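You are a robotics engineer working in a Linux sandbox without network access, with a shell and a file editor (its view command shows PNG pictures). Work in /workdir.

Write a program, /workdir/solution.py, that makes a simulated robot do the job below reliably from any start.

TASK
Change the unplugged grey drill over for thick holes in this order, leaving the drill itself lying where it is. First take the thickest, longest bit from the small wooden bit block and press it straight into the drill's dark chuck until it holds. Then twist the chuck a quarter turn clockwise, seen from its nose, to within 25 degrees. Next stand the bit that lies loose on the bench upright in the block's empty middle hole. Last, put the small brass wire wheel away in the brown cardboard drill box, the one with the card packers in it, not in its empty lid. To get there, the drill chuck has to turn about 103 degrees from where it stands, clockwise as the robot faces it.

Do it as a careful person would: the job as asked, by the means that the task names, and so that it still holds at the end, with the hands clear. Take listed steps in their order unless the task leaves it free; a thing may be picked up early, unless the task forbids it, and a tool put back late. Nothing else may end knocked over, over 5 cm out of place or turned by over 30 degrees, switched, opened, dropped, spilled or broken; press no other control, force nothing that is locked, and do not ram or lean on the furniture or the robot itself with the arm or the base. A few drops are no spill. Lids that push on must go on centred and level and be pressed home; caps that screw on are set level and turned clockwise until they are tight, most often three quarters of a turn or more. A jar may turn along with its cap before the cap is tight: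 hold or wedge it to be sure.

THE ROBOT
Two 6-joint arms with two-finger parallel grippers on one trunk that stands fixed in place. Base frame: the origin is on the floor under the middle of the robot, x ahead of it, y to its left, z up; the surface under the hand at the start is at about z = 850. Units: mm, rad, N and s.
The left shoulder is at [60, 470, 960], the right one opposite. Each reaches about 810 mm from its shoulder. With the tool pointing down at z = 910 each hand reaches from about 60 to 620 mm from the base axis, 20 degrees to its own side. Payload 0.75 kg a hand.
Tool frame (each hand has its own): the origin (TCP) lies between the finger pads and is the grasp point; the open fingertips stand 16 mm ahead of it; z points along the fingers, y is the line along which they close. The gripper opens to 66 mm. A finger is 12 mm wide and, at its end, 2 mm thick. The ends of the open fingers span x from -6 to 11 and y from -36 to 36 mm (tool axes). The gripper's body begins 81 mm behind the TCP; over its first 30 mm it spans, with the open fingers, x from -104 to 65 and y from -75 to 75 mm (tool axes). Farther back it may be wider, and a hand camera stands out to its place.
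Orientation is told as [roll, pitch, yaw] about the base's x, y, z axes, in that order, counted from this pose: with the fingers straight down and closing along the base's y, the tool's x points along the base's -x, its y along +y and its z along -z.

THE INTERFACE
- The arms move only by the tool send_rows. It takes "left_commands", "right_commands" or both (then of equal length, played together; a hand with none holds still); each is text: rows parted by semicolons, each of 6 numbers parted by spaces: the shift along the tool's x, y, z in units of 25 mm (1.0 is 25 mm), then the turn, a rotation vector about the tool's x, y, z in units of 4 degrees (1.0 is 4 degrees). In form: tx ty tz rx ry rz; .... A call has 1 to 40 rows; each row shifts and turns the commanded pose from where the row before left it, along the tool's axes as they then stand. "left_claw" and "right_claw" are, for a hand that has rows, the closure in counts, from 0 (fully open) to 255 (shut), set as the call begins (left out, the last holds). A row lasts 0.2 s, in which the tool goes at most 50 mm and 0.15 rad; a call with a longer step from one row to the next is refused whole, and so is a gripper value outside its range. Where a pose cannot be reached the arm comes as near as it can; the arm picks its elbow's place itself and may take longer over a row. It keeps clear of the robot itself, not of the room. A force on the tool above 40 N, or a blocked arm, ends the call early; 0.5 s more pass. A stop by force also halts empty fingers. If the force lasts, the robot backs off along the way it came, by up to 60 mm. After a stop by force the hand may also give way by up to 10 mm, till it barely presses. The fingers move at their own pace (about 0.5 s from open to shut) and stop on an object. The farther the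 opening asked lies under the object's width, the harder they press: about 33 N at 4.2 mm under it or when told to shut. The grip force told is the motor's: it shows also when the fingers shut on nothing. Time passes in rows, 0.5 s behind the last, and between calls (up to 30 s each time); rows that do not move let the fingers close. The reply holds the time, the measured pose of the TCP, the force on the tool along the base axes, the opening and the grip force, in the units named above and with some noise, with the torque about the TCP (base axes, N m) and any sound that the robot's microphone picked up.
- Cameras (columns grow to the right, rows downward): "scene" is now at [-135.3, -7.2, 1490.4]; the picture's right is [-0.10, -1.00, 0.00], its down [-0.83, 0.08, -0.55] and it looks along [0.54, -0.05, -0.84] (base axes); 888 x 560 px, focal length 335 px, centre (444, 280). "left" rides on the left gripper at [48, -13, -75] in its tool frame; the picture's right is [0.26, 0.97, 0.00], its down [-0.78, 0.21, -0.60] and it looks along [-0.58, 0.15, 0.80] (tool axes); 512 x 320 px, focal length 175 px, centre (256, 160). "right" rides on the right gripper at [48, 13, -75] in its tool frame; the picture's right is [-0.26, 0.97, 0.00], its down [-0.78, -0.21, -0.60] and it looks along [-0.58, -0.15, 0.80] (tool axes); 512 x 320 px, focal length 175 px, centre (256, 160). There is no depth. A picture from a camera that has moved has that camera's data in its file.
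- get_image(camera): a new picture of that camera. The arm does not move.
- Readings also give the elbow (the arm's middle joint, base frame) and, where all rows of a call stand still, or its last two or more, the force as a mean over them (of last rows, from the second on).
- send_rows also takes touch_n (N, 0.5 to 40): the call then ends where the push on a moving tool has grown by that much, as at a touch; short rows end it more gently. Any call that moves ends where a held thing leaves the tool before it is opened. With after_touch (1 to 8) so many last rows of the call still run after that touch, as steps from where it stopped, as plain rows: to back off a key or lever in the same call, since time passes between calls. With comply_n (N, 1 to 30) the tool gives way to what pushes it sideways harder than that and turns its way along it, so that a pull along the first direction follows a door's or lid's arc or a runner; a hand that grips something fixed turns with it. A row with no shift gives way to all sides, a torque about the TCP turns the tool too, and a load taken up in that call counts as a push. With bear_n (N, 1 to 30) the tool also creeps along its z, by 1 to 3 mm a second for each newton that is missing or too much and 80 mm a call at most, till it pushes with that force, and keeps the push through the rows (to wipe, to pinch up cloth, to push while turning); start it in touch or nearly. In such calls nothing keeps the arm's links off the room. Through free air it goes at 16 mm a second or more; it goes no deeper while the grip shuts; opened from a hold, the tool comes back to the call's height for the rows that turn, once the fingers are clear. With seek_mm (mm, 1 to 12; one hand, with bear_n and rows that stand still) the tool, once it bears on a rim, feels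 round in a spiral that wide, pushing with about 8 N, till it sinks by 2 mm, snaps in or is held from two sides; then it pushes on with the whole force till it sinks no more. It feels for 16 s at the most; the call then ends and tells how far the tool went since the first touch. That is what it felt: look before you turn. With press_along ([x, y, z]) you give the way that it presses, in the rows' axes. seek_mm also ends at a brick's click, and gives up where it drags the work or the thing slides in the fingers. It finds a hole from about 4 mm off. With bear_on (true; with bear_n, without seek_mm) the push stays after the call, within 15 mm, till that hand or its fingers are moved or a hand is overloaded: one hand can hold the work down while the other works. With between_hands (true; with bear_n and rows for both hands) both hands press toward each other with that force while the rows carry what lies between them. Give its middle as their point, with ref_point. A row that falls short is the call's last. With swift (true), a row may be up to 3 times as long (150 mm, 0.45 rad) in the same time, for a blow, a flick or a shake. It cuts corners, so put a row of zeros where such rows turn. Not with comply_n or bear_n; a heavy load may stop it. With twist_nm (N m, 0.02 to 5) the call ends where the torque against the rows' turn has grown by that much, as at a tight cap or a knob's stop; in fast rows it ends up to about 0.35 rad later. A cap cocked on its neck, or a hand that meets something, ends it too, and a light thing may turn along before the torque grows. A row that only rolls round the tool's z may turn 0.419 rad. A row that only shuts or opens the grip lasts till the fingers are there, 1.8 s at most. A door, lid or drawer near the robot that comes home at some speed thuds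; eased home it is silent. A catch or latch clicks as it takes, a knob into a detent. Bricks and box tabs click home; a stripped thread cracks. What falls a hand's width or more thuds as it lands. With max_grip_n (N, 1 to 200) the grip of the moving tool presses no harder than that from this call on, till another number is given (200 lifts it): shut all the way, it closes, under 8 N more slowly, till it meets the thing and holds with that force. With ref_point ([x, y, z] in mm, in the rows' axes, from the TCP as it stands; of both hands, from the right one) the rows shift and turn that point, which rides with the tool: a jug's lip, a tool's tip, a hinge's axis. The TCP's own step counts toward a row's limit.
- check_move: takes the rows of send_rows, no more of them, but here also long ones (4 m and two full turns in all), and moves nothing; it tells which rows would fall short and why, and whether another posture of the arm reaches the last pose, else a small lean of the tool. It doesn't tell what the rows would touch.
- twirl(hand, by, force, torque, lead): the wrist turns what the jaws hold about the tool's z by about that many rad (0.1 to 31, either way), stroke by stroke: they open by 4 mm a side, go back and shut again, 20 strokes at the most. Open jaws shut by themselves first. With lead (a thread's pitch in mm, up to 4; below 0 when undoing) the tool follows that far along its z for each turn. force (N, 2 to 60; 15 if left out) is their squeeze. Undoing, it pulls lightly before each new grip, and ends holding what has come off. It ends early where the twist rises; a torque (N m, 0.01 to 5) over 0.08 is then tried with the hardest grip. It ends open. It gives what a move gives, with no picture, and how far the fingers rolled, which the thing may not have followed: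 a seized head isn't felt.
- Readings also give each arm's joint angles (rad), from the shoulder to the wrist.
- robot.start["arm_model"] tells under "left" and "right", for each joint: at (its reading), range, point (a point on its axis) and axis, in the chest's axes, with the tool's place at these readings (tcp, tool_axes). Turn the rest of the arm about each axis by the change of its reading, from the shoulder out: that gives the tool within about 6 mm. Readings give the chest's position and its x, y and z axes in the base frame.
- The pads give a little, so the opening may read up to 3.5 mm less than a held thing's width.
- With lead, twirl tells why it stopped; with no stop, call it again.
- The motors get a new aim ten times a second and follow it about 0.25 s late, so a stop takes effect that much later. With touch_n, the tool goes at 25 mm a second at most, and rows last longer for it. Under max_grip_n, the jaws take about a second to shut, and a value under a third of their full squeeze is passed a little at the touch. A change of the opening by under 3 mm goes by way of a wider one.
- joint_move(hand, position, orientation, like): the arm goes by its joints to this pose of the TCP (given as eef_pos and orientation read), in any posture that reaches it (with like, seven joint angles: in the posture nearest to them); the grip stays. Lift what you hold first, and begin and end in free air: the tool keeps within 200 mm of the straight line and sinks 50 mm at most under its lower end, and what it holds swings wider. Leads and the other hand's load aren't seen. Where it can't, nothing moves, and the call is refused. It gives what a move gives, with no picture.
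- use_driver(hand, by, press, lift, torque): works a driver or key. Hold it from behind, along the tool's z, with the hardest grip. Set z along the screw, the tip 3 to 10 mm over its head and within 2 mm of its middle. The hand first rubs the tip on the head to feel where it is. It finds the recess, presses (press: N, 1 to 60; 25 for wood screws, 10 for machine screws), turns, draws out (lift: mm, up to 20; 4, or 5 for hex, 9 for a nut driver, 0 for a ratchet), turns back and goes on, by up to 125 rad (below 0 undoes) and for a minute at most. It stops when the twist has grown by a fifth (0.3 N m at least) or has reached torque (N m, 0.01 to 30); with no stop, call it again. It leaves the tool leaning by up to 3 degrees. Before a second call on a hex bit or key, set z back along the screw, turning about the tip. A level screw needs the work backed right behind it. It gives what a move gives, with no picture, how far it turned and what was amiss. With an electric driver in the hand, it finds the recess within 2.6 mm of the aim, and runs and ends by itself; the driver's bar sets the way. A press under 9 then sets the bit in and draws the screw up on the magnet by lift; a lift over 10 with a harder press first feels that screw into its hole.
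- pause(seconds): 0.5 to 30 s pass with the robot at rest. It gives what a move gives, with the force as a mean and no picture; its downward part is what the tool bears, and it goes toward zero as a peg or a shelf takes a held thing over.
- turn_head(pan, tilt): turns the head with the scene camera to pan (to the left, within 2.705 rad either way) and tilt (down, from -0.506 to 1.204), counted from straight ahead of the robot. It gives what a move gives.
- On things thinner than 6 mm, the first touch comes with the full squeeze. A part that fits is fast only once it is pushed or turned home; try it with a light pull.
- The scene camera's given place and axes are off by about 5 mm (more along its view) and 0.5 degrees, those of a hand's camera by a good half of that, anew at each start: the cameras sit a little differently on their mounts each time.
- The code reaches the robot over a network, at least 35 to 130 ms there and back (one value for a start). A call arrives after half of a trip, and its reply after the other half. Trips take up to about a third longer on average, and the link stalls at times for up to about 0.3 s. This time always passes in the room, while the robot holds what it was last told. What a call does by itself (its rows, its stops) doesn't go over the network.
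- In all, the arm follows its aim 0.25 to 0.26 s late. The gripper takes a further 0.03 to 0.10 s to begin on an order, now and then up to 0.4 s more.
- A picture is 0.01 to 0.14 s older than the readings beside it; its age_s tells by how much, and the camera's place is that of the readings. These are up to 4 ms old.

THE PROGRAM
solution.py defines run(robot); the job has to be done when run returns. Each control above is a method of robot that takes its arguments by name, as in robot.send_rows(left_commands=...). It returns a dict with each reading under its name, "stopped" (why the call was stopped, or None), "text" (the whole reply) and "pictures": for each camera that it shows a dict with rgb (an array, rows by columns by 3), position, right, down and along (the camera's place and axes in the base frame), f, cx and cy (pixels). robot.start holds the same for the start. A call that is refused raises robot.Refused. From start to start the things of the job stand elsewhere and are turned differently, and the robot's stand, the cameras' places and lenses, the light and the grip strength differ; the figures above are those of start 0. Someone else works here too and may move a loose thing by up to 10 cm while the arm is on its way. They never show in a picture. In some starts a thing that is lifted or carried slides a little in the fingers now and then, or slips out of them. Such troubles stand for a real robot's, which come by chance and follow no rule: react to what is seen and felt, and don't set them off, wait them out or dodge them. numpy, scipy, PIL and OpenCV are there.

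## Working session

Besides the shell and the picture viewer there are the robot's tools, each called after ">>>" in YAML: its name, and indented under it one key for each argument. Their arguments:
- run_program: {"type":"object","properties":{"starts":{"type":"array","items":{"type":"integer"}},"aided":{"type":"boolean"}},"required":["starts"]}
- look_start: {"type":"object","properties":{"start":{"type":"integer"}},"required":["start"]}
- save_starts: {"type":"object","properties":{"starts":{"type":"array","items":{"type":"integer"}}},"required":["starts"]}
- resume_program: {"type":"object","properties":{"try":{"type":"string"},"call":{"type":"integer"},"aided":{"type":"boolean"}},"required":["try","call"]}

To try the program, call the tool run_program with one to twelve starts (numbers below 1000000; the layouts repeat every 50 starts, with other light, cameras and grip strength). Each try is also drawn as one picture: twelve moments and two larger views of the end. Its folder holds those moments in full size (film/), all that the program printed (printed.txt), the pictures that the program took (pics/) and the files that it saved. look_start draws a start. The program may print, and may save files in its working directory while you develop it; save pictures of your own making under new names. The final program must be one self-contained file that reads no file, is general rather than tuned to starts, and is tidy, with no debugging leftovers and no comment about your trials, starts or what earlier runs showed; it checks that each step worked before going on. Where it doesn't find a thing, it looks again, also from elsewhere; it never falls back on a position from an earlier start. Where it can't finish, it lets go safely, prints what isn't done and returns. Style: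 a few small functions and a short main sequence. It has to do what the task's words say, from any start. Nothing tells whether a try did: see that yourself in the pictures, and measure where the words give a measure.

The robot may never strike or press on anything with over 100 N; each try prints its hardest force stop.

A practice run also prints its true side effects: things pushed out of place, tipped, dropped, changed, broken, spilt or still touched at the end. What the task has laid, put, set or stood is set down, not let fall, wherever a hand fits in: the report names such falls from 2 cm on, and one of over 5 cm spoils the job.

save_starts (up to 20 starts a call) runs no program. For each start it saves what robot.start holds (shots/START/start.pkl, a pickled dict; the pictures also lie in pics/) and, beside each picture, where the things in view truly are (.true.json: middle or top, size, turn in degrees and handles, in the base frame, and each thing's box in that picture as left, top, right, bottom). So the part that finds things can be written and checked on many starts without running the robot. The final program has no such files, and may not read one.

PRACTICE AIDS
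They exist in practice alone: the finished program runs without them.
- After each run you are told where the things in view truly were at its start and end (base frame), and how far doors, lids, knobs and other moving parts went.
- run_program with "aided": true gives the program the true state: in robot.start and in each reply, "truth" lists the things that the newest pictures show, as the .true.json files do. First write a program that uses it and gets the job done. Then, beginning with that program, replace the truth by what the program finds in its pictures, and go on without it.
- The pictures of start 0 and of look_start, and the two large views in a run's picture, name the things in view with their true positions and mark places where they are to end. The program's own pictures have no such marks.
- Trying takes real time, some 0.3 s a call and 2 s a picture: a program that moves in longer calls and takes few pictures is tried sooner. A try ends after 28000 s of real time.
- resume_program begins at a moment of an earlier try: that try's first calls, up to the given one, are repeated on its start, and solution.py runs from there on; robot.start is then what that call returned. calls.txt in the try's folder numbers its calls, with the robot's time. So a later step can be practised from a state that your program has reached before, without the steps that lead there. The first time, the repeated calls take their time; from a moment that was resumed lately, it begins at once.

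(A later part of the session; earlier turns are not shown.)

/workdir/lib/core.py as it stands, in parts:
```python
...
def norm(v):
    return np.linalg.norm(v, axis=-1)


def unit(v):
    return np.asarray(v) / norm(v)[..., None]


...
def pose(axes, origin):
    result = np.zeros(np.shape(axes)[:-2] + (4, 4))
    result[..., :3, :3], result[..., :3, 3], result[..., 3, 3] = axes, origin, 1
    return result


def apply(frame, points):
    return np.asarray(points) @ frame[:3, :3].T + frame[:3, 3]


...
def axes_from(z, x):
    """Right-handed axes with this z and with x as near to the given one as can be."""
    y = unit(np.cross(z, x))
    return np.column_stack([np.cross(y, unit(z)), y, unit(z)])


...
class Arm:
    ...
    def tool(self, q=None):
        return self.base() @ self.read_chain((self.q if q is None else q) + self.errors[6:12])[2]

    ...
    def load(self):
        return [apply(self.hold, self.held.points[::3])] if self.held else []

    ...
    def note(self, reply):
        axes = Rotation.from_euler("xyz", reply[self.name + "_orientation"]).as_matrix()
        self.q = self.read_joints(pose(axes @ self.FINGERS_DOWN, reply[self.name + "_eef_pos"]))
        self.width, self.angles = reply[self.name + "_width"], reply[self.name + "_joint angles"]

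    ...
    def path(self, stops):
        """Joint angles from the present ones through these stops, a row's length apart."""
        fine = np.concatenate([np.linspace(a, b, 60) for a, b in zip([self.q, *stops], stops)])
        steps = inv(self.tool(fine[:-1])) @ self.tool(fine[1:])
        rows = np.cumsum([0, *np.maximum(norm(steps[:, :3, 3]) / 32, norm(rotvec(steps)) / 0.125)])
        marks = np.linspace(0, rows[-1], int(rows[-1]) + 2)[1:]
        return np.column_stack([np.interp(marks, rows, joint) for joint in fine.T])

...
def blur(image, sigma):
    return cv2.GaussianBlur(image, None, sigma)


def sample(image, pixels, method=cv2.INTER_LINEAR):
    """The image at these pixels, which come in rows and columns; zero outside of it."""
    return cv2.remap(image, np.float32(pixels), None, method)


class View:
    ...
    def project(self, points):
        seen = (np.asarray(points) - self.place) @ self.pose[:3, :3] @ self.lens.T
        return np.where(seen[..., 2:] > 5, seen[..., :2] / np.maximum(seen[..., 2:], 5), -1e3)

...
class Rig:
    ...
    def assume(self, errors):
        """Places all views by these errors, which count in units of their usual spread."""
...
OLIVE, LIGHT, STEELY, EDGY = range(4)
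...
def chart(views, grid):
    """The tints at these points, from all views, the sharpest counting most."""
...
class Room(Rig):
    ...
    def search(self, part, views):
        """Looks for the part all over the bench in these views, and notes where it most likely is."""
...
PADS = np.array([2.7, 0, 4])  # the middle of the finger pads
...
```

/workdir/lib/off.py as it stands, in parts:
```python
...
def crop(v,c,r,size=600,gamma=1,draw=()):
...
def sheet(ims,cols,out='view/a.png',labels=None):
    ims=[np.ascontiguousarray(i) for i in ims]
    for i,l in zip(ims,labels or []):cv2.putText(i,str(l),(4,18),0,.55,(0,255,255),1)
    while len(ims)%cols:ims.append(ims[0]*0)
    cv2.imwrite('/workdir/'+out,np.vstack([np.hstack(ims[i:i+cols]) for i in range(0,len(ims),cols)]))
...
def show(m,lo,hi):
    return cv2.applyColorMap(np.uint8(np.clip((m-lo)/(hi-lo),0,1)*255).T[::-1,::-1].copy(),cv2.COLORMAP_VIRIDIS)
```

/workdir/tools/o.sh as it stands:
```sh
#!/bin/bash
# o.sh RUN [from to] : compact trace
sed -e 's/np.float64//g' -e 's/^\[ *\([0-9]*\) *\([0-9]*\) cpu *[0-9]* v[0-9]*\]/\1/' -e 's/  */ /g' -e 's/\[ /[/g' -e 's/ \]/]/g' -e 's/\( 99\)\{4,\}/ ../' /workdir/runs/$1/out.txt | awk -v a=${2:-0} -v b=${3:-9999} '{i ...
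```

```bash
cd /workdir; for r in 020_start0 020_start2 021_start4 021_start16; do grep -E "DONE|END" runs/$r/out.txt | cut -c1-60; done; python3 - <<'E'
import sys,re,collections;sys.path.insert(0,'/workdir/lib')
import pickle,numpy as np
S=collections.defaultdict(list)
for r in '020_start0 020_start2 021_start4 021_start16'.split():
    D=pickle.load(open(f'/workdir/runs/{r}/log.pkl','rb'));F=D['extra']['fits']
    for l in open(f'/workdir/runs/{r}/out.txt'):
        m=re.search(r'fit#(\d+) .* c (-?[\d.]+) \[(.*?)\] err \[(.*)\]',l)
        if m:
            f=F[int(m[1])];e=np.linalg.norm(np.array(m[4].split(),float))
            S[f['part'],f['by'],e<9].append(float(m[2]))
for k in sorted(S):print(k,sorted(S[k]))
E
```

```text
[ 109   231 cpu  45 v29] DONE chuck_thick_bit thick [317 -46
[ 170   323 cpu  54 v35] DONE twist_chuck thick [315 -51 871
[ 479   672 cpu  83 v66] DONE stand_loose_bit thick [315 -51
[ 520   747 cpu  93 v75] DONE box_wheel thick [315 -51 871] 
[ 522   766 cpu  93 v75] END real 1308 s
[ 155   300 cpu  55 v37] DONE chuck_thick_bit thick [319 -14
[ 222   394 cpu  64 v43] DONE twist_chuck thick [319 -14 884
[ 298   527 cpu  82 v56] DONE stand_loose_bit thick [319 -14
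[ 325   592 cpu  90 v62] DONE box_wheel thick [319 -14 884] 
[ 327   607 cpu  91 v62] END real 933 s
[ 131   230 cpu  43 v32] DONE chuck_thick_bit thick [370 -20
[ 175   307 cpu  51 v37] DONE twist_chuck thick [370 -20 884
[ 242   427 cpu  67 v48] DONE stand_loose_bit thick [370 -20
[ 326   562 cpu  76 v57] END real 858 s
[ 137   224 cpu  39 v33] DONE chuck_thick_bit thick [311  44
[ 193   308 cpu  46 v39] DONE twist_chuck thick [312  37 869
[ 371   584 cpu  68 v62] END real 948 s
('bit block', 'confirm', np.True_) [0.42, 0.42, 0.44, 0.44, 0.44, 0.47, 0.5, 0.51, 0.52, 0.53, 0.56, 0.57, 0.58, 0.58, 0.59, 0.59, 0.59, 0.61, 0.61, 0.62, 0.62, 0.63, 0.65, 0.69, 0.7, 0.7, 0.74, 0.88, 0.93, 0.96, 0.97, 1.12]
('bit block', 'search', np.False_) [0.1, 0.11, 0.15, 0.16, 0.21]
('bit block', 'search', np.True_) [0.54, 0.55, 0.56, 0.59, 0.61, 0.66, 1.08]
('chuck', 'chuck_thick_bit', np.True_) [0.31, 0.4, 0.48, 0.51]
('drill', 'confirm', np.True_) [0.38, 0.41, 0.41, 0.44, 0.45, 0.45, 0.47, 0.47, 0.49, 0.49, 0.53, 0.53, 0.55, 0.62, 0.62, 0.63, 0.63, 0.64, 0.64, 0.71, 0.71, 0.71, 0.72, 0.72, 0.73, 0.73, 0.74, 0.76, 0.78, 0.8, 0.8, 0.83, 0.84, 0.84, 0.88, 0.95, 0.96, 0.97, 0.98, 0.99, 0.99, 1.0, 1.01, 1.01]
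('drill', 'search', np.False_) [0.16, 0.19, 0.19]
('drill', 'search', np.True_) [0.52, 0.67, 0.84, 0.85]
('drill box', 'confirm', np.False_) [0.41]
('drill box', 'confirm', np.True_) [0.48, 0.61]
('drill box', 'search', np.False_) [0.01, 0.02, 0.02, 0.02]
('drill box', 'search', np.True_) [0.44, 0.45, 0.52, 0.52, 0.68, 0.68, 0.75, 0.75]
('loose bit', 'check_hold', np.False_) [0.42, 0.42, 0.44, 0.45, 0.48]
('loose bit', 'check_hold', np.True_) [0.32, 0.33, 0.36, 0.36, 0.38, 0.42, 0.43, 0.44, 0.44, 0.44, 0.45, 0.46, 0.46, 0.63]
('loose bit', 'confirm', np.False_) [0.01, 0.19, 0.2]
('loose bit', 'confirm', np.True_) [0.36, 0.42, 0.52, 0.52, 0.52, 0.53, 0.53, 0.55, 0.58, 0.6, 0.62, 0.7, 0.73]
('loose bit', 'gauge', np.True_) [0.38, 0.38, 0.4, 0.4, 0.46, 0.46, 0.64, 0.65, 0.69, 0.69]
('loose bit', 'search', np.False_) [0.08, 0.16, 0.27, 0.28, 0.29, 0.32, 0.32, 0.33, 0.35, 0.36, 0.36, 0.39, 0.42, 0.45, 0.46]
('loose bit', 'search', np.True_) [0.6, 0.6, 0.66, 0.66, 0.67, 0.67, 0.72, 0.73, 0.76, 0.78]
('thick bit', 'check_hold', np.True_) [0.49, 0.55, 0.65, 0.71, 0.72]
('thick bit', 'chuck_thick_bit', np.True_) [0.47, 0.58, 0.62, 0.67]
('thick bit', 'confirm', np.True_) [0.33, 0.35, 0.37, 0.41, 0.46, 0.46, 0.46, 0.48, 0.49, 0.5, 0.52, 0.59]
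('thick bit', 'gauge', np.True_) [0.45, 0.47, 0.5, 0.51, 0.51, 0.51, 0.64, 0.64, 0.67, 0.67]
('thick bit', 'take_thick_bit', np.False_) [0.09, 0.11, 0.13, 0.15]
('thick bit', 'take_thick_bit', np.True_) [0.37, 0.38, 0.38, 0.64]
('wire wheel', 'confirm', np.False_) [0.07, 0.08]
('wire wheel', 'confirm', np.True_) [0.21, 0.23, 0.23, 0.26, 0.27, 0.31, 0.33, 0.34, 0.58, 0.62]
('wire wheel', 'search', np.False_) [-0.01, 0.05, 0.08, 0.08, 0.09, 0.12, 0.14, 0.16, 0.19, 0.2, 0.23, 0.26]
('wire wheel', 'search', np.True_) [0.35, 0.35, 0.51, 0.51, 0.68, 0.68, 0.71, 0.71]
```

```bash
cd /workdir; for r in 020_start0 020_start2 021_start4; do echo == $r; tools/o.sh $r | sed -n '/DONE stand_loose/,$p' | grep -v "^Trying" | head -24; done
```

```text
== 020_start0
479 DONE stand_loose_bit thick [315 -51 871] -105.0 95 drill [382 -61 877] -72.5 medium [473 -371 905] 127.0 0 drill [473 -371 865] -51.0 0 wire [391 
483 fit#75 wire wheel [393. 200.5 892.9] d [-0.9 -0.9 -0.3] c 0.27 [0.33 0.19] err [4.9 2.3 -0.9]
483 choose take left clear [26 34 53 64 86 99 73 99] q [-0.96 0.51 1.49 0.64 1.27 -2.13] []
486 fit#76 wire wheel [393.4 200.1 892.5] d [-0. 0.5 -0.4] c 0.21 [0.28 0.21 0.12] err [5.1 1.8 -1.3]
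490 let go right drill [382 -61 877] -72.5 twisted 97.2
494 let go left drill [382 -61 877] -72.5 twisted 97.2
498 fit#77 wire wheel [393.9 199.9 892.9] d [-0.4 1. -0.2] c 0.23 [0.14 0.31] err [2.2 1.9 -1.1]
498 choose take left clear [31 29 64 61 45 58 99 99] q [-0.46 0.36 1.69 -0.6 0.94 -1.76] []
501 fit#78 wire wheel [393.6 200.1 893.] d [0.1 -0.3 0.1] c 0.23 [0.11 0.31 0.24] err [1.8 2. -1.]
504 settle left 2 [0.1 -0.1 0.3] 
505 grip left 48.2
508 fit#79 drill box [619.1 219.4 926.2] d [-0.2 7.1 1.2] c 0.41 [0.41] err [0.2 9.7 2.2]
508 choose box_wheel left clear [15 15 47 17 9 99 15 99 4] q [-0.23 0.93 0.81 -0.56 1.3 1.45] []
513 settle left 3 [-1. 0.8 -1.5] drill [473 -371 865] -51.0 0
516 let go left drill [382 -61 877] -72.5 twisted 97.2
520 fit#80 wire wheel [603.1 214.2 877.1] d [0.5 13.7 -3.] c 0.26 [0.13 0.36] err [2.6 2.3 -1.2]
520 DONE box_wheel thick [315 -51 871] -105.0 95 drill [382 -61 877] -72.5 medium [473 -371 905] 127.0 0 drill [473 -371 865] -51.0 0 wire [594 196 86
The job is done.
522 END real 1308 s
== 020_start2
298 DONE stand_loose_bit thick [319 -14 884] -92.0 90 drill [387 -16 884] -98.2 medium [372 -372 905] 5.0 176 drill [370 -374 865] 172.0 0 wire [249 1
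302 fit#46 wire wheel [246.7 141.8 892.] d [-0.9 0.3 -0.1] c 0.33 [0.28 0.36] err [-1.3 -0.4 -2.]
302 choose take left clear [24 24 33 34 99 99 87 99] q [-0.83 0.45 1.53 -0.45 1.38 2.21] []
305 fit#47 wire wheel [247.1 142.2 891.8] d [0.5 0.1 -0.2] c 0.31 [0.28 0.28 0.34] err [-1.4 -0.1 -2.2]
308 settle left 2 [0. -0.2 0.6] 
309 grip left 47.9
312 fit#48 drill box [616.7 259.6 924.6] d [-0.6 0.4 -0.4] c 0.61 [0.61] err [-2. -0.1 0.6]
312 choose box_wheel left clear [13 13 22 45 26 2 99 99 3] q [-0.14 1.06 0.58 -0.58 1.55 -1.45] []
318 settle left 3 [-4.1 -0.5 -19.9] drill [370 -374 865] 172.0 0
321 let go left drill [387 -16 884] -98.2 twisted 96.9
325 fit#49 wire wheel [599.2 255.2 876.8] d [-0.2 12.1 1.3] c 0.34 [0.28 0.37] err [-2.6 -1.3 -0.9]
325 DONE box_wheel thick [319 -14 884] -92.0 90 drill [387 -16 884] -98.2 medium [372 -372 905] 5.0 176 drill [370 -374 865] 172.0 0 wire [595 241 867
The job is done.
327 END real 933 s
== 021_start4
242 DONE stand_loose_bit thick [370 -20 884] 89.0 90 drill [438 -21 884] -99.2 medium [518 -147 905] 71.0 3 drill [516 -146 865] 27.0 0 wire [395 93 8
248 fit#44 wire wheel [396.5 88.4 893.8] d [0.8 -0.3 -0.2] c 0.58 [0.73 0.39] err [1.8 -5. -0.2]
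248 choose take left clear [31 30 63 63 99 99 82 99] q [-0.75 0.5 1.47 -0.4 0.78 0.95] []
252 fit#45 wire wheel [396.6 88.3 893.8] d [0.2 -0.1 0.] c 0.62 [0.73 0.37 0.67] err [1.8 -5.1 -0.2]
258 settle left 5 [-0.1 0.1 0.2] 
259 grip left 48.3
263 fit#46 drill box [672.5 254.3 923.7] d [3. -0.6 -1.1] c 0.48 [0.48] err [3.5 -5.5 -0.3]
263 choose box_wheel left clear [34 34 35 30 34 99 18 99 2] q [-0.46 0.82 0.92 0.33 0.96 -0.54] []
266 settle left 1 [-0.4 -0.2 -0.4] drill [516 -146 865] 27.0 0
269 let go left drill [438 -21 884] -99.2 twisted 98.8
275 fit#47 wire wheel [662.2 256.7 899.6] d [-9.6 -4. 3.] c 0.07 [0.11 0.04] err [-6.2 -10.6 12.6]
281 fit#48 wire wheel [655. 256.7 893.2] d [-2.5 -3.9 -3.5] c 0.08 [-0.02 0.2] err [-13.4 -4.3 5.2]
284 fit#49 wire wheel [723. -225.1 871.9] d [-0.3 5.1 -1.7] c 0.26 [0. 0.26] err [37.4 -487.5 -5.5]
284 fit#50 wire wheel [469.7 -342.4 872.8] d [-0.3 0.2 0.3] c 0.09 [0. 0.09] err [-195.2 -586. -4.6]
284 fit#51 wire wheel [680.9 -436.5 873.2] d [0.2 -1.8 0.1] c 0.20 [0. 0.2] err [-2.7 -689.2 -4.2]
284 fit#52 wire wheel [457.3 -156.7 871.5] d [-0.8 -0.9 -1.7] c -0.01 [0. -0.01] err [-226.8 -410.6 -5.9]
288 let go left drill [438 -21 884] -99.2 twisted 98.8
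292 let go right drill [438 -21 884] -99.2 twisted 98.8
296 let go left drill [438 -21 884] -99.2 twisted 98.8
300 let go right drill [438 -21 884] -99.2 twisted 98.8
304 let go left drill [438 -21 884] -99.2 twisted 98.8
308 let go right drill [438 -21 884] -99.2 twisted 98.8
312 let go left drill [438 -21 884] -99.2 twisted 98.8
316 let go right drill [438 -21 884] -99.2 twisted 98.8
```

```bash
cd /workdir; python3 - <<'E'
import sys;sys.path.insert(0,'/workdir/lib')
from off import *
ims=[]
for run,fs in (('020_start0',(79,80)),('020_start2',(48,49)),('021_start4',(46,47))):
    R,D=load(run);F=D['extra']['fits']
    for f in fs:
        for i in F[f]['ids']:
            ims.append(cv2.resize((255*(R.views[i].rgb/255.)**.7).astype(np.uint8)[...,::-1],None,fx=1.1,fy=1.1,interpolation=cv2.INTER_CUBIC))
sheet(ims,3)
E
```

```text
(no output)
```

View /workdir/view/a.png

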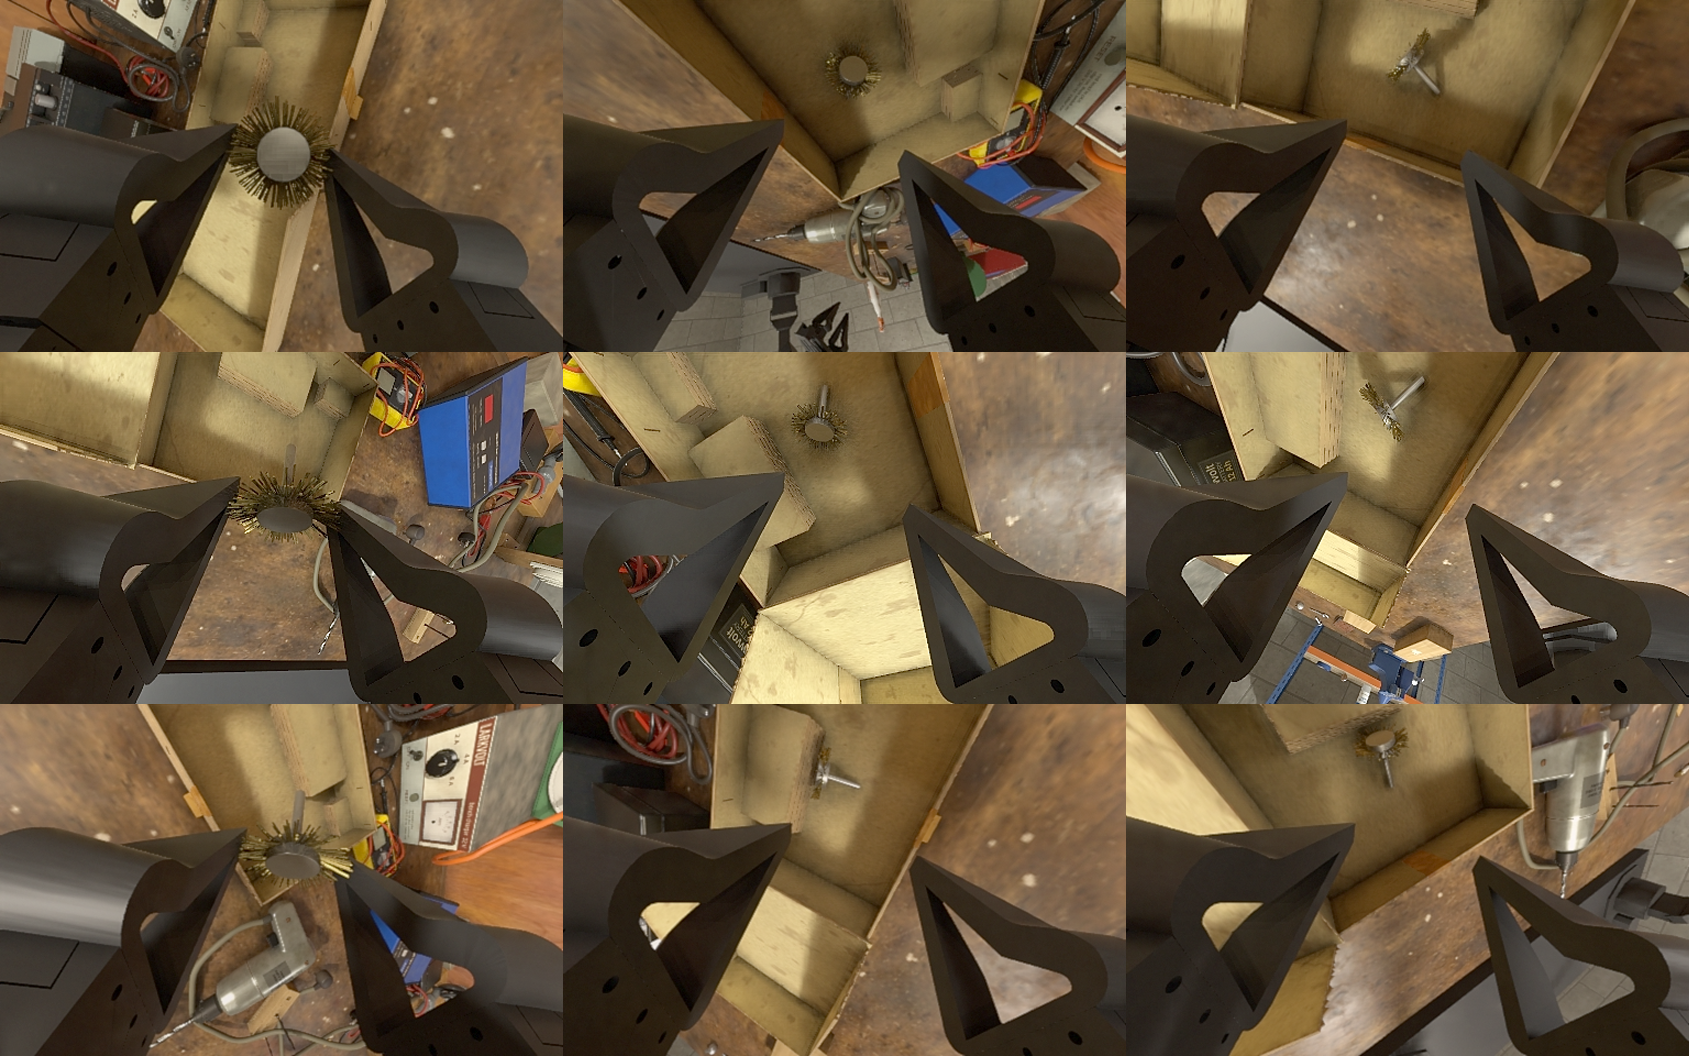

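```bash
cd /workdir; python3 - <<'E'
import sys;sys.path.insert(0,'/workdir/lib')
from off import *
ims=[];L=[]
for run,fs in (('020_start0',(79,80)),('020_start2',(48,49)),('021_start4',(46,47,48))):
    R,D=load(run);F=D['extra']['fits'];box=F[fs[0]]['result']
    grid=apply(box,np.mgrid[-84:84,-100:100,-54:-53].T[0])
    sets=[R.views[1:8]]+[[R.views[i] for i in F[f]['ids']] for f in fs]
    for V in sets:
        c=chart(V,grid);o=blur(c[...,OLIVE],2)
        dip=cv2.morphologyEx(o,cv2.MORPH_BLACKHAT,np.ones((41,41)))
        L.append('%.2f %.2f'%(dip.max(),np.median(o)))
        ims.append(cv2.resize(show(o,0,6),None,fx=1.6,fy=1.6))
sheet(ims,5,labels=L)
ims=[]
R,D=load('021_start16');S=[v for v in R.views if v.arm is None];print(len(S))
for v in S[1:3]:
    d=v.tints-S[0].tints
    ims.append(v.rgb[100:450,200:760,::-1]);ims.append(np.uint8(np.clip(128+40*d[100:450,200:760,[2,0,1]],0,255)))
sheet([cv2.resize(i,None,fx=1.5,fy=1.5) for i in ims],2,'view/b.png')
E
```

```text
4
```

View /workdir/view/a.png

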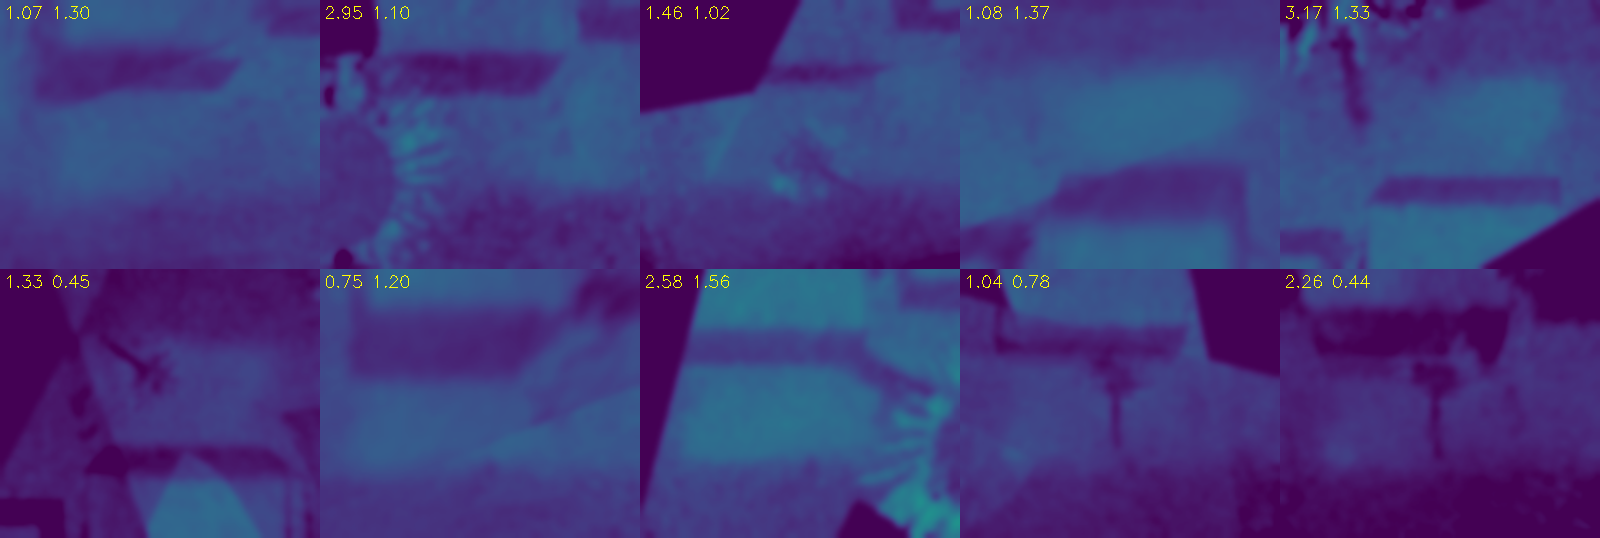

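View /workdir/view/b.png

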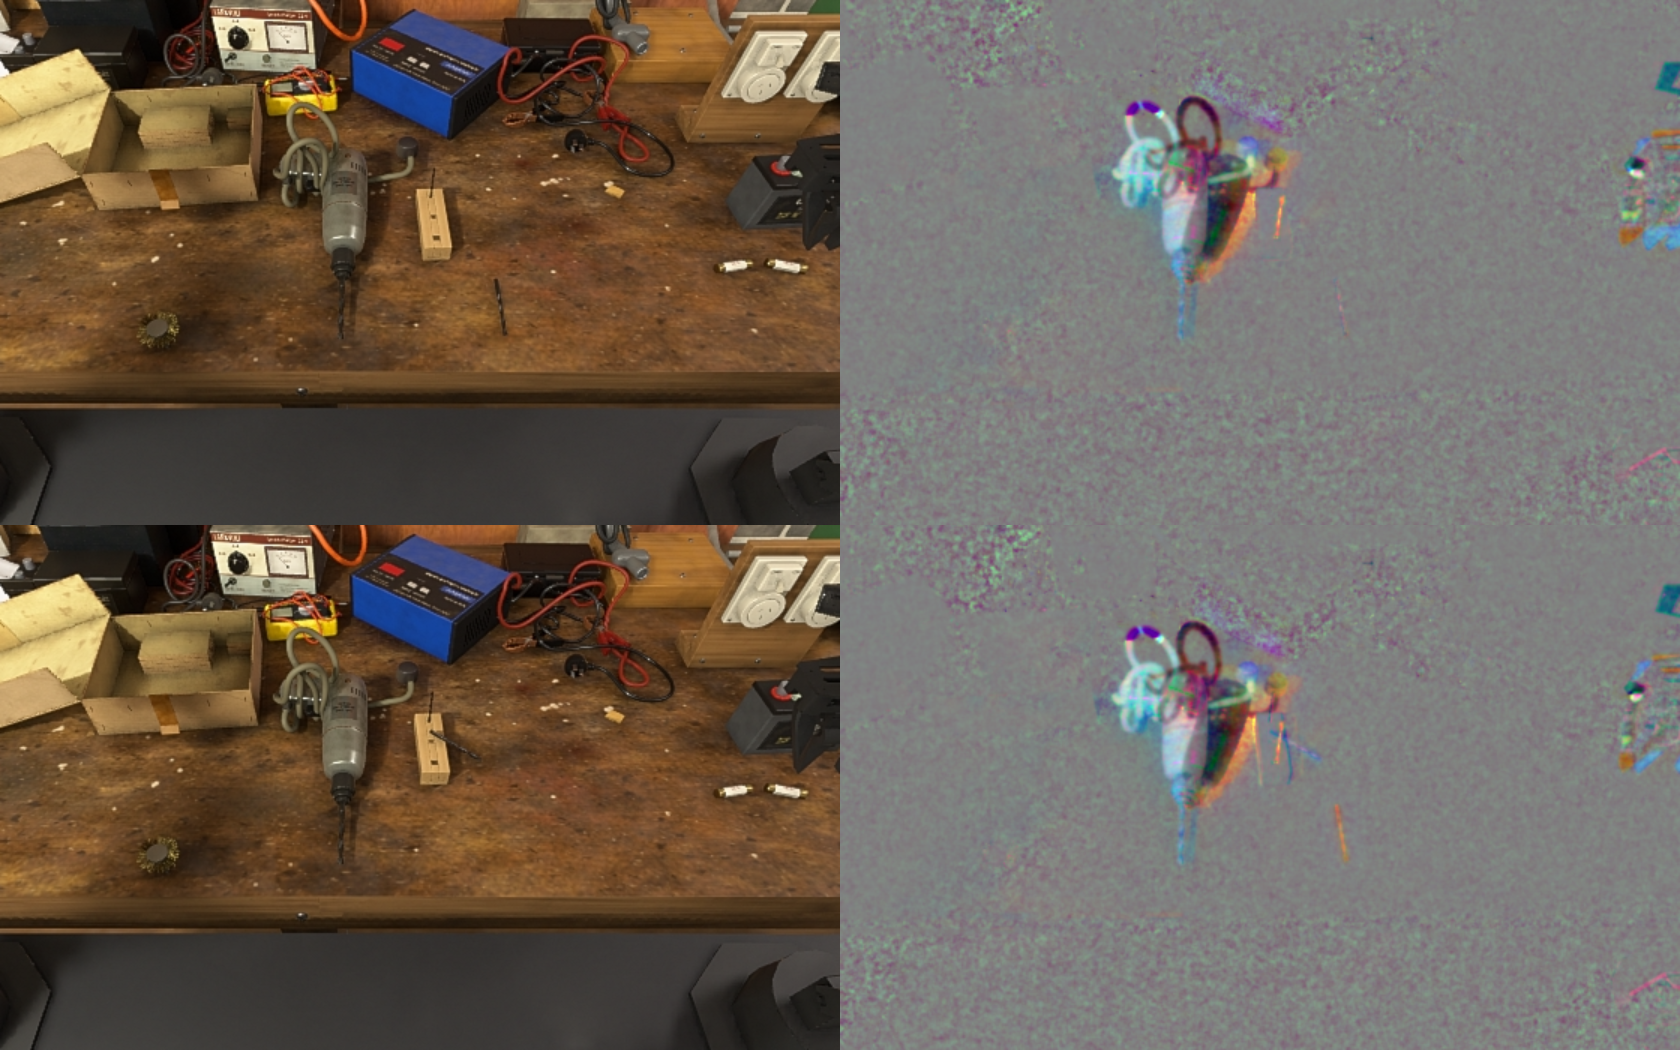

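```bash
cd /workdir; cat > tools/track.py <<'E'
"""track.py RUN name[,name] : truth changes"""
import sys,pickle,numpy as np
D=pickle.load(open(f'/workdir/runs/{sys.argv[1]}/log.pkl','rb'));names=sys.argv[2].split(',');last=None;T={}
for c,(n,k,r) in enumerate(D['log']):
    for t in r.get('truth') or []:
        if 'centre' in t:T[t['name']]=t
    if all(x in T for x in names):
        now=np.concatenate([[*T[x]['centre'],T[x].get('yaw',T[x].get('now',0)),T[x].get('tilt',0)] for x in names])
        if last is None or np.abs(now-last).max()>=float(sys.argv[3] if len(sys.argv)>3 else 2):
            print(c+1,n[:4],{a:b for a,b in k.items() if 'claw' in a} or '',len(k.get('right_commands',k.get('left_commands','')).split(';')),*now.reshape(-1,5).astype(int));last=now
E
python3 tools/track.py 021_start16 "electric drill,drill chuck,grey drill cord"; echo;  python3 tools/track.py 020_start0 "electric drill,drill chuck,grey drill cord"; tools/o.sh 021_start16 100 193 | grep -v "fit#"
```

```text
1 send  13 [482  22 892 -17   9] [371  20 877  12   0] [545  25 911   0   0]
109 send  1 [485  26 894 -15  12] [374  20 878  12   0] [546  29 913   0   0]
112 send  1 [485  25 894 -15  13] [374  19 878  12   0] [546  27 913   0   0]
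121 send  1 [487  26 893 -16  11] [376  22 878  14   0] [548  29 912   0   0]
124 send  1 [489  36 892 -13  10] [378  26 877  16   0] [549  40 910   0   0]
126 send  1 [488  36 891 -13   9] [377  25 877  15   0] [549  42 909   0   0]
128 send  32 [488  40 892 -12   9] [377  27 877  15   0] [548  46 909   0   0]
129 join  1 [488  47 893 -10  10] [378  31 877  17   0] [549  53 910   0   0]
130 send {'right_claw': 162} 3 [488  48 891 -10   9] [378  32 877  16   0] [549  54 909   0   0]
145 send {'right_claw': 255} 3 [488  52 892  -8  10] [379  32 877  17   0] [549  57 909   0   0]
146 send  10 [488  56 891  -6   9] [379  32 877  -8   0] [549  62 909   0   0]
147 join  1 [487  60 891  -4   9] [379  33 877  -8   0] [547  68 909   0   0]
159 send {'right_claw': 255} 3 [486  63 892  -3   9] [379  34 877  -8   0] [546  73 909   0   0]
160 send  10 [486  65 890  -3   7] [379  34 877 -36   0] [546  75 908   0   0]
164 paus  1 [486  64 890  -3   8] [379  34 877 -37   0] [546  73 908   0   0]
170 send {'right_claw': 255} 3 [485  73 886   1   6] [379  37 876 -45   0] [542  86 904   0   0]
171 send  10 [485  72 887   0   6] [379  37 876 -69   0] [542  84 905   0   0]
182 send  10 [485  72 887   0   6] [379  37 876 -94   0] [542  84 905   0   0]

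1 send  19 [485 -79 892 -21   9] [374 -73 877  12   0] [547 -80 911   0   0]
72 send {'left_claw': 255} 3 [486 -75 891 -21   9] [375 -71 877  12   0] [547 -76 910   0   0]
77 join  1 [485 -77 891 -21   9] [374 -71 877  13   0] [546 -78 910   0   0]
84 send  1 [489 -65 892 -16   9] [378 -69 877  14   0] [550 -65 909   0   0]
85 send  1 [492 -55 892 -13   9] [381 -67 877  15   0] [553 -55 909   0   0]
86 send  1 [492 -70 892 -19  10] [381 -68 878  15   0] [553 -73 910   0   0]
87 send  1 [492 -69 891 -19   9] [381 -68 877  14   0] [553 -71 909   0   0]
88 send  1 [493 -66 892 -18   9] [382 -67 876  14   0] [554 -68 909   0   0]
89 send  1 [494 -62 891 -17   8] [383 -65 876  13   0] [555 -63 908   0   0]
91 send  1 [496 -62 891 -17   8] [385 -65 876  15   0] [556 -63 908   0   0]
93 send  1 [496 -62 891 -18   8] [385 -63 876  16   0] [557 -63 908   0   0]
95 send  1 [497 -61 892 -18   9] [386 -62 876  21   0] [558 -63 909   0   0]
99 join  1 [498 -63 891 -19   9] [387 -62 877  20   0] [558 -63 909   0   0]
100 send {'right_claw': 162} 3 [496 -63 891 -18   8] [385 -64 877  20   0] [557 -63 908   0   0]
101 send  8 [492 -62 891 -16   9] [381 -66 877  24   0] [554 -62 909   0   0]
103 send {'left_claw': 62} 3 [493 -61 891 -16   9] [382 -65 877  23   0] [554 -60 908   0   0]
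114 send {'right_claw': 255} 3 [492 -58 891 -14   8] [381 -65 877  23   0] [554 -57 908   0   0]
115 send  13 [492 -58 891 -15   8] [381 -65 877  -8   0] [554 -57 908   0   0]
120 send {'right_claw': 62} 3 [492 -57 889 -15   7] [381 -64 877  -8   0] [555 -56 907   0   0]
122 send  7 [492 -59 890 -15   7] [381 -66 877  -8   0] [555 -58 907   0   0]
125 join  1 [492 -58 889 -15   6] [381 -65 877  -8   0] [555 -56 906   0   0]
130 send {'right_claw': 255} 3 [493 -57 888 -15   5] [381 -64 877 -11   0] [554 -56 905   0   0]
131 send  13 [493 -58 888 -15   6] [381 -65 877 -42   0] [554 -57 906   0   0]
133 send {'right_claw': 62} 3 [493 -58 888 -15   6] [382 -65 877 -41   0] [552 -56 907   0   0]
145 send  7 [492 -51 890 -12   7] [382 -64 877 -54   0] [551 -48 909   0   0]
161 send {'right_claw': 255} 3 [492 -46 889 -10   6] [381 -62 877 -56   0] [551 -42 908   0   0]
162 send  7 [492 -43 890  -9   7] [382 -61 877 -72   0] [551 -38 909   0   0]
163 join  1 [491 -41 890  -8   7] [382 -61 877 -72   0] [550 -35 908   0   0]
105 settle right 7 [-0.1 -0.3 0.3] drill [461 -96 865] -178.0 0
106 press right [0. -0. 0.] at [343.6 28.9 872.9] gap [1.1 -0.4 2.4] F [1.5, 30.5, -5.7] thick [295 46 868] -105.0 95
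109 press right [2. -1. 0.] at [346.3 26.1 873.6] gap [-1. 2.2 1.8] F [-0.7, 11.5, -6.1] thick [298 44 868] -105.0 97
112 press right [2. -1. 0.] at [352.7 23.9 875.] gap [-1.2 2.5 0.8] F [-0.7, 16.9, -5.3] thick [305 42 870] -105.0 98
115 press right [2. -1. 0.] at [354.4 24.4 874.9] gap [0.9 0.7 1.3] F [0.4, 30.6, -5.9] thick [306 42 870] -105.0 97
118 press right [2. -1. 0.] at [355.6 24.2 875.3] gap [1.3 0.3 1.1] F [-2.5, 15.4, -5.7] thick [307 42 870] -105.0 97
 [call 121 heard: snap]
121 press right [3. -1. 0.] at [360.1 24.1 876.6] gap [-2.1 0.2 -0.1] F [2.2, 17.0, -6.3] thick [312 41 871] -104.0 95
124 press right [0. -0. 0.] at [360.5 23.9 876.7] gap [-0.1 -0.5 -0.1] F [2.9, 10.8, -0.8] thick [312 41 871] -101.0 95
125 press right [-3. 1. -0.] at [360.1 23.8 876.] gap [0.2 -0.3 0.7] F [8.0, 18.6, -1.4] thick [311 40 871] -100.0 95
126 press right [-3. 1. -0.] at [360. 23.9 875.8] gap [0. -0.3 0.8] F [8.2, 22.7, -1.4] thick [311 40 871] -100.0 95
131 let go right drill [378 32 877] 16.8 twisted 0.0
137 DONE chuck_thick_bit thick [311 44 870] -97.0 96 drill [378 32 877] 16.8 medium [316 -180 853] -90.0 90 drill [461 -96 865] -178.0 0 wire [256 264
137 choose twist_chuck right clear [2 9 23 24 44 40 16 99] q [1.16 0.65 1.37 -0.6 0.57 -1.47] [0.43196898986859655]
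144 settle right 4 [0. 0.3 1.2] 
145 grip right 32.5
146 settle right 0 [0.5 -0.6 -0.5] 
149 let go right drill [379 33 877] -8.7 twisted 24.7
151 choose twist_chuck right clear [3 9 20 24 44 41 14 99] q [1.13 0.64 1.38 -0.51 0.53 -1.63] [(0.4324277552096434)]
158 settle right 4 [0. 0.1 1.1] 
159 grip right 32.5
160 settle right 0 [-0.4 -0.4 0.3] 
163 let go right drill [379 34 877] -37.4 twisted 49.5
165 choose twist_chuck right clear [3 9 19 24 45 41 15 99] q [1.13 0.64 1.38 -0.48 0.53 -1.68] [(0.43167715116070193)]
169 settle right 1 [1. -0.5 0.1] 
170 grip right 32.8
171 settle right 0 [0.1 0.7 1.3] 
174 let go right drill [379 37 876] -69.7 twisted 74.1
176 choose twist_chuck right clear [2 9 16 24 44 41 15 99] q [1.11 0.64 1.38 -0.41 0.51 -1.8] [(0.4341455145780517)]
180 settle right 1 [0. -0.3 0.4] 
181 grip right 32.5
182 settle right 0 [-0.3 0.2 -0.1] 
185 let go right drill [379 37 876] -94.5 twisted 98.8
193 DONE twist_chuck thick [312 37 869] 82.0 96 drill [379 37 876] -94.5 medium [316 -180 853] -90.0 90 drill [461 -96 865] -178.0 0 wire [256 264 874
```

```bash
cd /workdir; cat > tools/twist.py <<'E'
import sys;sys.path.insert(0,'/workdir/lib')
from off import *
np.set_printoptions(precision=1)
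R,D=load(sys.argv[1]);a=R.right;S={s[0]:s for s in D['states']};T={};w=99
for c,(n,k,r) in enumerate(D['log']):
    T.update({t['name']:t for t in r.get('truth',[])})
    if n=='get_image' or not int(sys.argv[2])<=c<int(sys.argv[3]):continue
    R.assume(S[c][3]);a.note(r);t=T['drill chuck'];ax=-unit(t['axis']);C=pose(axes_from(ax,Z),t['pivot'])
    p=inv(C)@a.tool();pad=apply(p,PADS)
    nxt=D['log'][c+1][1].get('right_claw')
    if norm(pad)<12 and (a.width<40 or w<40 or nxt): print(c+1,n[:4],'w %.0f'%a.width,'pad up,right,in',pad,'skew %.1f'%np.degrees(np.arcsin(p[2,1]*np.sign(p[1,1]))),'roll %.0f'%np.degrees(np.arctan2(-p[1,2],-p[0,2])),'ax yaw %.1f pitch %.1f'%(np.degrees(np.arctan2(ax[1],ax[0])),np.degrees(np.arcsin(ax[2]))),np.int32(T['electric drill']['centre']),T['electric drill']['tilt'],t['now'])
    w=a.width
E
python3 tools/twist.py 021_start16 137 190; echo; python3 tools/twist.py 020_start0 109 170; echo;  python3 tools/twist.py 021_start4 131 175; python3 - <<'E'
import sys;sys.path.insert(0,'/workdir/lib')
from off import *
R,D=load('021_start16')
V=[v for v in R.views[:40] if v.arm]
sc=lambda v:sample(v.free,v.project(np.array([[[485,22,880],[560,0,880],[540,70,880],[420,20,870]]]))).sum()/norm(v.place-[500,20,880])
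ids=sorted(sorted(range(1,40),key=lambda i:-sc(R.views[i]))[:12])
sheet([crop(R.views[i],[500,30,900],150,420,.7) for i in ids],4,labels=ids)
E
```

```text
144 join w 50 pad up,right,in [-1.   0.4 -2.2] skew 0.3 roll 4 ax yaw -9.8 pitch 5.7 [488  48 891] 9 16.8
145 send w 32 pad up,right,in [-0.4  0.4 -3.1] skew -1.8 roll 3 ax yaw -8.0 pitch 5.1 [488  52 892] 10 17.3
146 send w 32 pad up,right,in [-0.2  0.3 -4.5] skew -4.2 roll 27 ax yaw -5.8 pitch 5.7 [488  56 891] 9 -8.7
147 join w 33 pad up,right,in [-0.3 -0.5 -5.1] skew -5.2 roll 26 ax yaw -4.0 pitch 5.2 [487  60 891] 9 -8.7
148 send w 50 pad up,right,in [-0.6 -0.3 -5.4] skew -5.2 roll 26 ax yaw -4.0 pitch 5.2 [487  60 891] 9 -8.7
158 join w 50 pad up,right,in [-0.3 -0.4 -3.2] skew -0.5 roll 3 ax yaw -4.0 pitch 5.2 [487  60 891] 9 -8.7
159 send w 32 pad up,right,in [ 0.2  0.  -3.4] skew -1.8 roll 3 ax yaw -2.9 pitch 5.2 [486  63 892] 9 -8.4
160 send w 33 pad up,right,in [ 0.1  0.4 -2.9] skew -1.6 roll 28 ax yaw -2.9 pitch 5.8 [486  65 890] 7 -36.0
161 join w 33 pad up,right,in [ 0.1  0.3 -3. ] skew -1.7 roll 28 ax yaw -2.3 pitch 5.2 [486  65 890] 7 -36.9
162 send w 50 pad up,right,in [ 0.1  1.2 -3. ] skew -1.9 roll 28 ax yaw -2.3 pitch 5.8 [486  65 889] 6 -37.4
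169 join w 50 pad up,right,in [ 1.1 -0.6 -3.5] skew -0.2 roll 4 ax yaw -2.9 pitch 5.2 [486  64 890] 7 -37.4
170 send w 33 pad up,right,in [ 1.4  0.6 -4.4] skew -2.8 roll 2 ax yaw 0.6 pitch 6.3 [485  73 886] 6 -45.7
171 send w 33 pad up,right,in [ 0.9  1.6 -4.5] skew -2.6 roll 27 ax yaw -0.0 pitch 6.3 [485  72 887] 6 -69.5
172 join w 33 pad up,right,in [ 1.   1.4 -4.5] skew -2.7 roll 27 ax yaw -0.0 pitch 6.3 [485  72 887] 6 -69.8
173 send w 50 pad up,right,in [ 0.6  0.8 -5.6] skew -2.3 roll 27 ax yaw -0.0 pitch 6.3 [485  72 887] 6 -69.7
180 join w 50 pad up,right,in [ 0.8  0.7 -3.1] skew -0.1 roll 3 ax yaw -0.0 pitch 6.3 [485  72 887] 6 -69.7
181 send w 32 pad up,right,in [ 0.6  0.3 -2.7] skew -0.1 roll 3 ax yaw -0.0 pitch 6.3 [485  72 887] 6 -69.5
182 send w 32 pad up,right,in [ 0.7  1.1 -2.4] skew -0.4 roll 27 ax yaw -0.0 pitch 6.3 [485  72 887] 6 -94.3
183 join w 32 pad up,right,in [ 0.6  1.  -2.4] skew -0.3 roll 28 ax yaw -0.0 pitch 6.3 [485  72 887] 6 -94.6
184 send w 50 pad up,right,in [ 0.7  1.3 -1.8] skew -0.2 roll 28 ax yaw -0.0 pitch 6.3 [485  72 887] 6 -94.5

113 join w 50 pad up,right,in [ 0.6 -2.8  1.8] skew 0.7 roll -15 ax yaw -16.3 pitch 5.1 [493 -61 891] 9 23.2
114 send w 32 pad up,right,in [ 0.2 -3.7  2.3] skew -0.7 roll -16 ax yaw -14.6 pitch 5.2 [492 -58 891] 8 23.6
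115 send w 32 pad up,right,in [ 0.3 -3.4  1.3] skew -0.9 roll 16 ax yaw -14.6 pitch 5.2 [492 -58 891] 8 -8.5
116 join w 32 pad up,right,in [ 0.4 -3.5  1.2] skew -0.9 roll 16 ax yaw -14.6 pitch 5.2 [492 -58 891] 8 -8.9
117 send w 50 pad up,right,in [ 0.2 -1.8  0.4] skew -0.9 roll 16 ax yaw -14.6 pitch 5.2 [492 -58 890] 8 -8.7
129 join w 50 pad up,right,in [ 0.7 -2.6  2.5] skew 0.1 roll -16 ax yaw -14.6 pitch 5.2 [492 -57 888] 6 -8.7
130 send w 32 pad up,right,in [ 0.7 -3.6  1.5] skew 0.0 roll -16 ax yaw -14.6 pitch 5.2 [493 -57 888] 5 -11.0
131 send w 32 pad up,right,in [ 0.6 -2.7  1.6] skew 0.5 roll 17 ax yaw -15.2 pitch 5.2 [493 -58 888] 6 -42.3
132 join w 32 pad up,right,in [ 0.8 -2.5  1.7] skew 0.3 roll 17 ax yaw -15.2 pitch 5.2 [493 -58 888] 6 -42.0
133 send w 50 pad up,right,in [ 1.4 -2.5  2.4] skew 0.4 roll 17 ax yaw -15.2 pitch 5.2 [493 -58 888] 6 -41.4
143 join w 50 pad up,right,in [ 0.4 -2.3  1.3] skew 0.5 roll -6 ax yaw -15.2 pitch 5.2 [493 -58 888] 6 -41.4
144 send w 32 pad up,right,in [ 1.2 -3.8  1.1] skew 0.6 roll -6 ax yaw -15.2 pitch 5.2 [493 -58 888] 6 -41.9
145 send w 33 pad up,right,in [ 1.  -2.4  1. ] skew -2.1 roll 9 ax yaw -11.5 pitch 5.1 [492 -51 890] 7 -54.9
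146 join w 32 pad up,right,in [ 1.1 -2.6  1. ] skew -2.1 roll 9 ax yaw -11.7 pitch 5.2 [492 -51 890] 7 -55.3
147 send w 50 pad up,right,in [ 1.3 -2.8  1.4] skew -1.5 roll 9 ax yaw -12.2 pitch 5.2 [492 -51 890] 7 -55.4
160 join w 50 pad up,right,in [-0.1 -3.2  1.7] skew 0.6 roll -6 ax yaw -12.2 pitch 5.2 [492 -51 890] 7 -55.4
161 send w 32 pad up,right,in [-0.1 -2.7  1.3] skew -1.0 roll -6 ax yaw -10.4 pitch 5.2 [492 -46 889] 6 -56.7
162 send w 32 pad up,right,in [ 0.1 -2.4  1.4] skew -1.6 roll 10 ax yaw -9.3 pitch 5.2 [492 -43 890] 7 -72.2
163 join w 33 pad up,right,in [ 0.1 -2.8  1.1] skew -2.4 roll 10 ax yaw -8.0 pitch 5.1 [491 -41 890] 7 -72.5
164 send w 49 pad up,right,in [-0.  -2.7  1.1] skew -2.6 roll 10 ax yaw -8.0 pitch 5.1 [491 -41 890] 7 -72.5

138 join w 50 pad up,right,in [-1.   4.6 -0.7] skew 0.8 roll -5 ax yaw -0.6 pitch -0.0 [544  13 877] 11 0.6
139 send w 32 pad up,right,in [-0.   4.5 -0.4] skew 0.7 roll -5 ax yaw -0.6 pitch -0.0 [544  13 877] 11 0.6
140 send w 32 pad up,right,in [-0.1  4.7 -0.4] skew 0.3 roll 20 ax yaw -0.6 pitch -0.0 [544  13 877] 11 -23.9
141 join w 32 pad up,right,in [-0.1  4.8 -0.4] skew 0.3 roll 20 ax yaw -0.6 pitch -0.0 [544  13 877] 11 -24.0
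142 send w 50 pad up,right,in [ 0.   5.4 -0.4] skew 0.3 roll 20 ax yaw -0.6 pitch -0.0 [544  13 877] 11 -24.0
148 send w 50 pad up,right,in [-0.3  5.  -1.6] skew -0.0 roll -5 ax yaw -0.6 pitch -0.0 [544  13 877] 11 -24.0
149 send w 32 pad up,right,in [ 0.1  4.  -1.5] skew -0.0 roll -5 ax yaw -0.6 pitch -0.0 [544  13 877] 11 -24.2
150 send w 32 pad up,right,in [-0.6  4.6 -1.7] skew -0.3 roll 31 ax yaw -0.6 pitch -0.0 [544  13 877] 11 -61.4
151 join w 32 pad up,right,in [-0.7  4.6 -1.6] skew 0.3 roll 32 ax yaw -1.1 pitch -0.0 [545  13 877] 11 -61.4
152 send w 50 pad up,right,in [-0.7  4.8 -1.9] skew 0.3 roll 32 ax yaw -1.1 pitch -0.0 [545  13 877] 11 -61.4
162 join w 50 pad up,right,in [-1.3  6.1 -0.7] skew 0.2 roll -5 ax yaw -1.1 pitch -0.0 [545  13 877] 11 -61.4
163 send w 32 pad up,right,in [-1.4  4.2 -1.2] skew -0.9 roll -6 ax yaw -0.0 pitch -0.0 [544  12 877] 11 -61.9
164 send w 32 pad up,right,in [-1.2  4.2 -1.1] skew -0.9 roll 32 ax yaw -0.6 pitch -0.0 [545  12 877] 11 -99.1
165 join w 32 pad up,right,in [-1.2  4.2 -1.1] skew -0.4 roll 32 ax yaw -1.1 pitch -0.0 [545  12 877] 11 -99.2
166 send w 50 pad up,right,in [-1.4  4.5 -1. ] skew -0.3 roll 32 ax yaw -1.1 pitch -0.0 [545  12 877] 11 -99.2
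```

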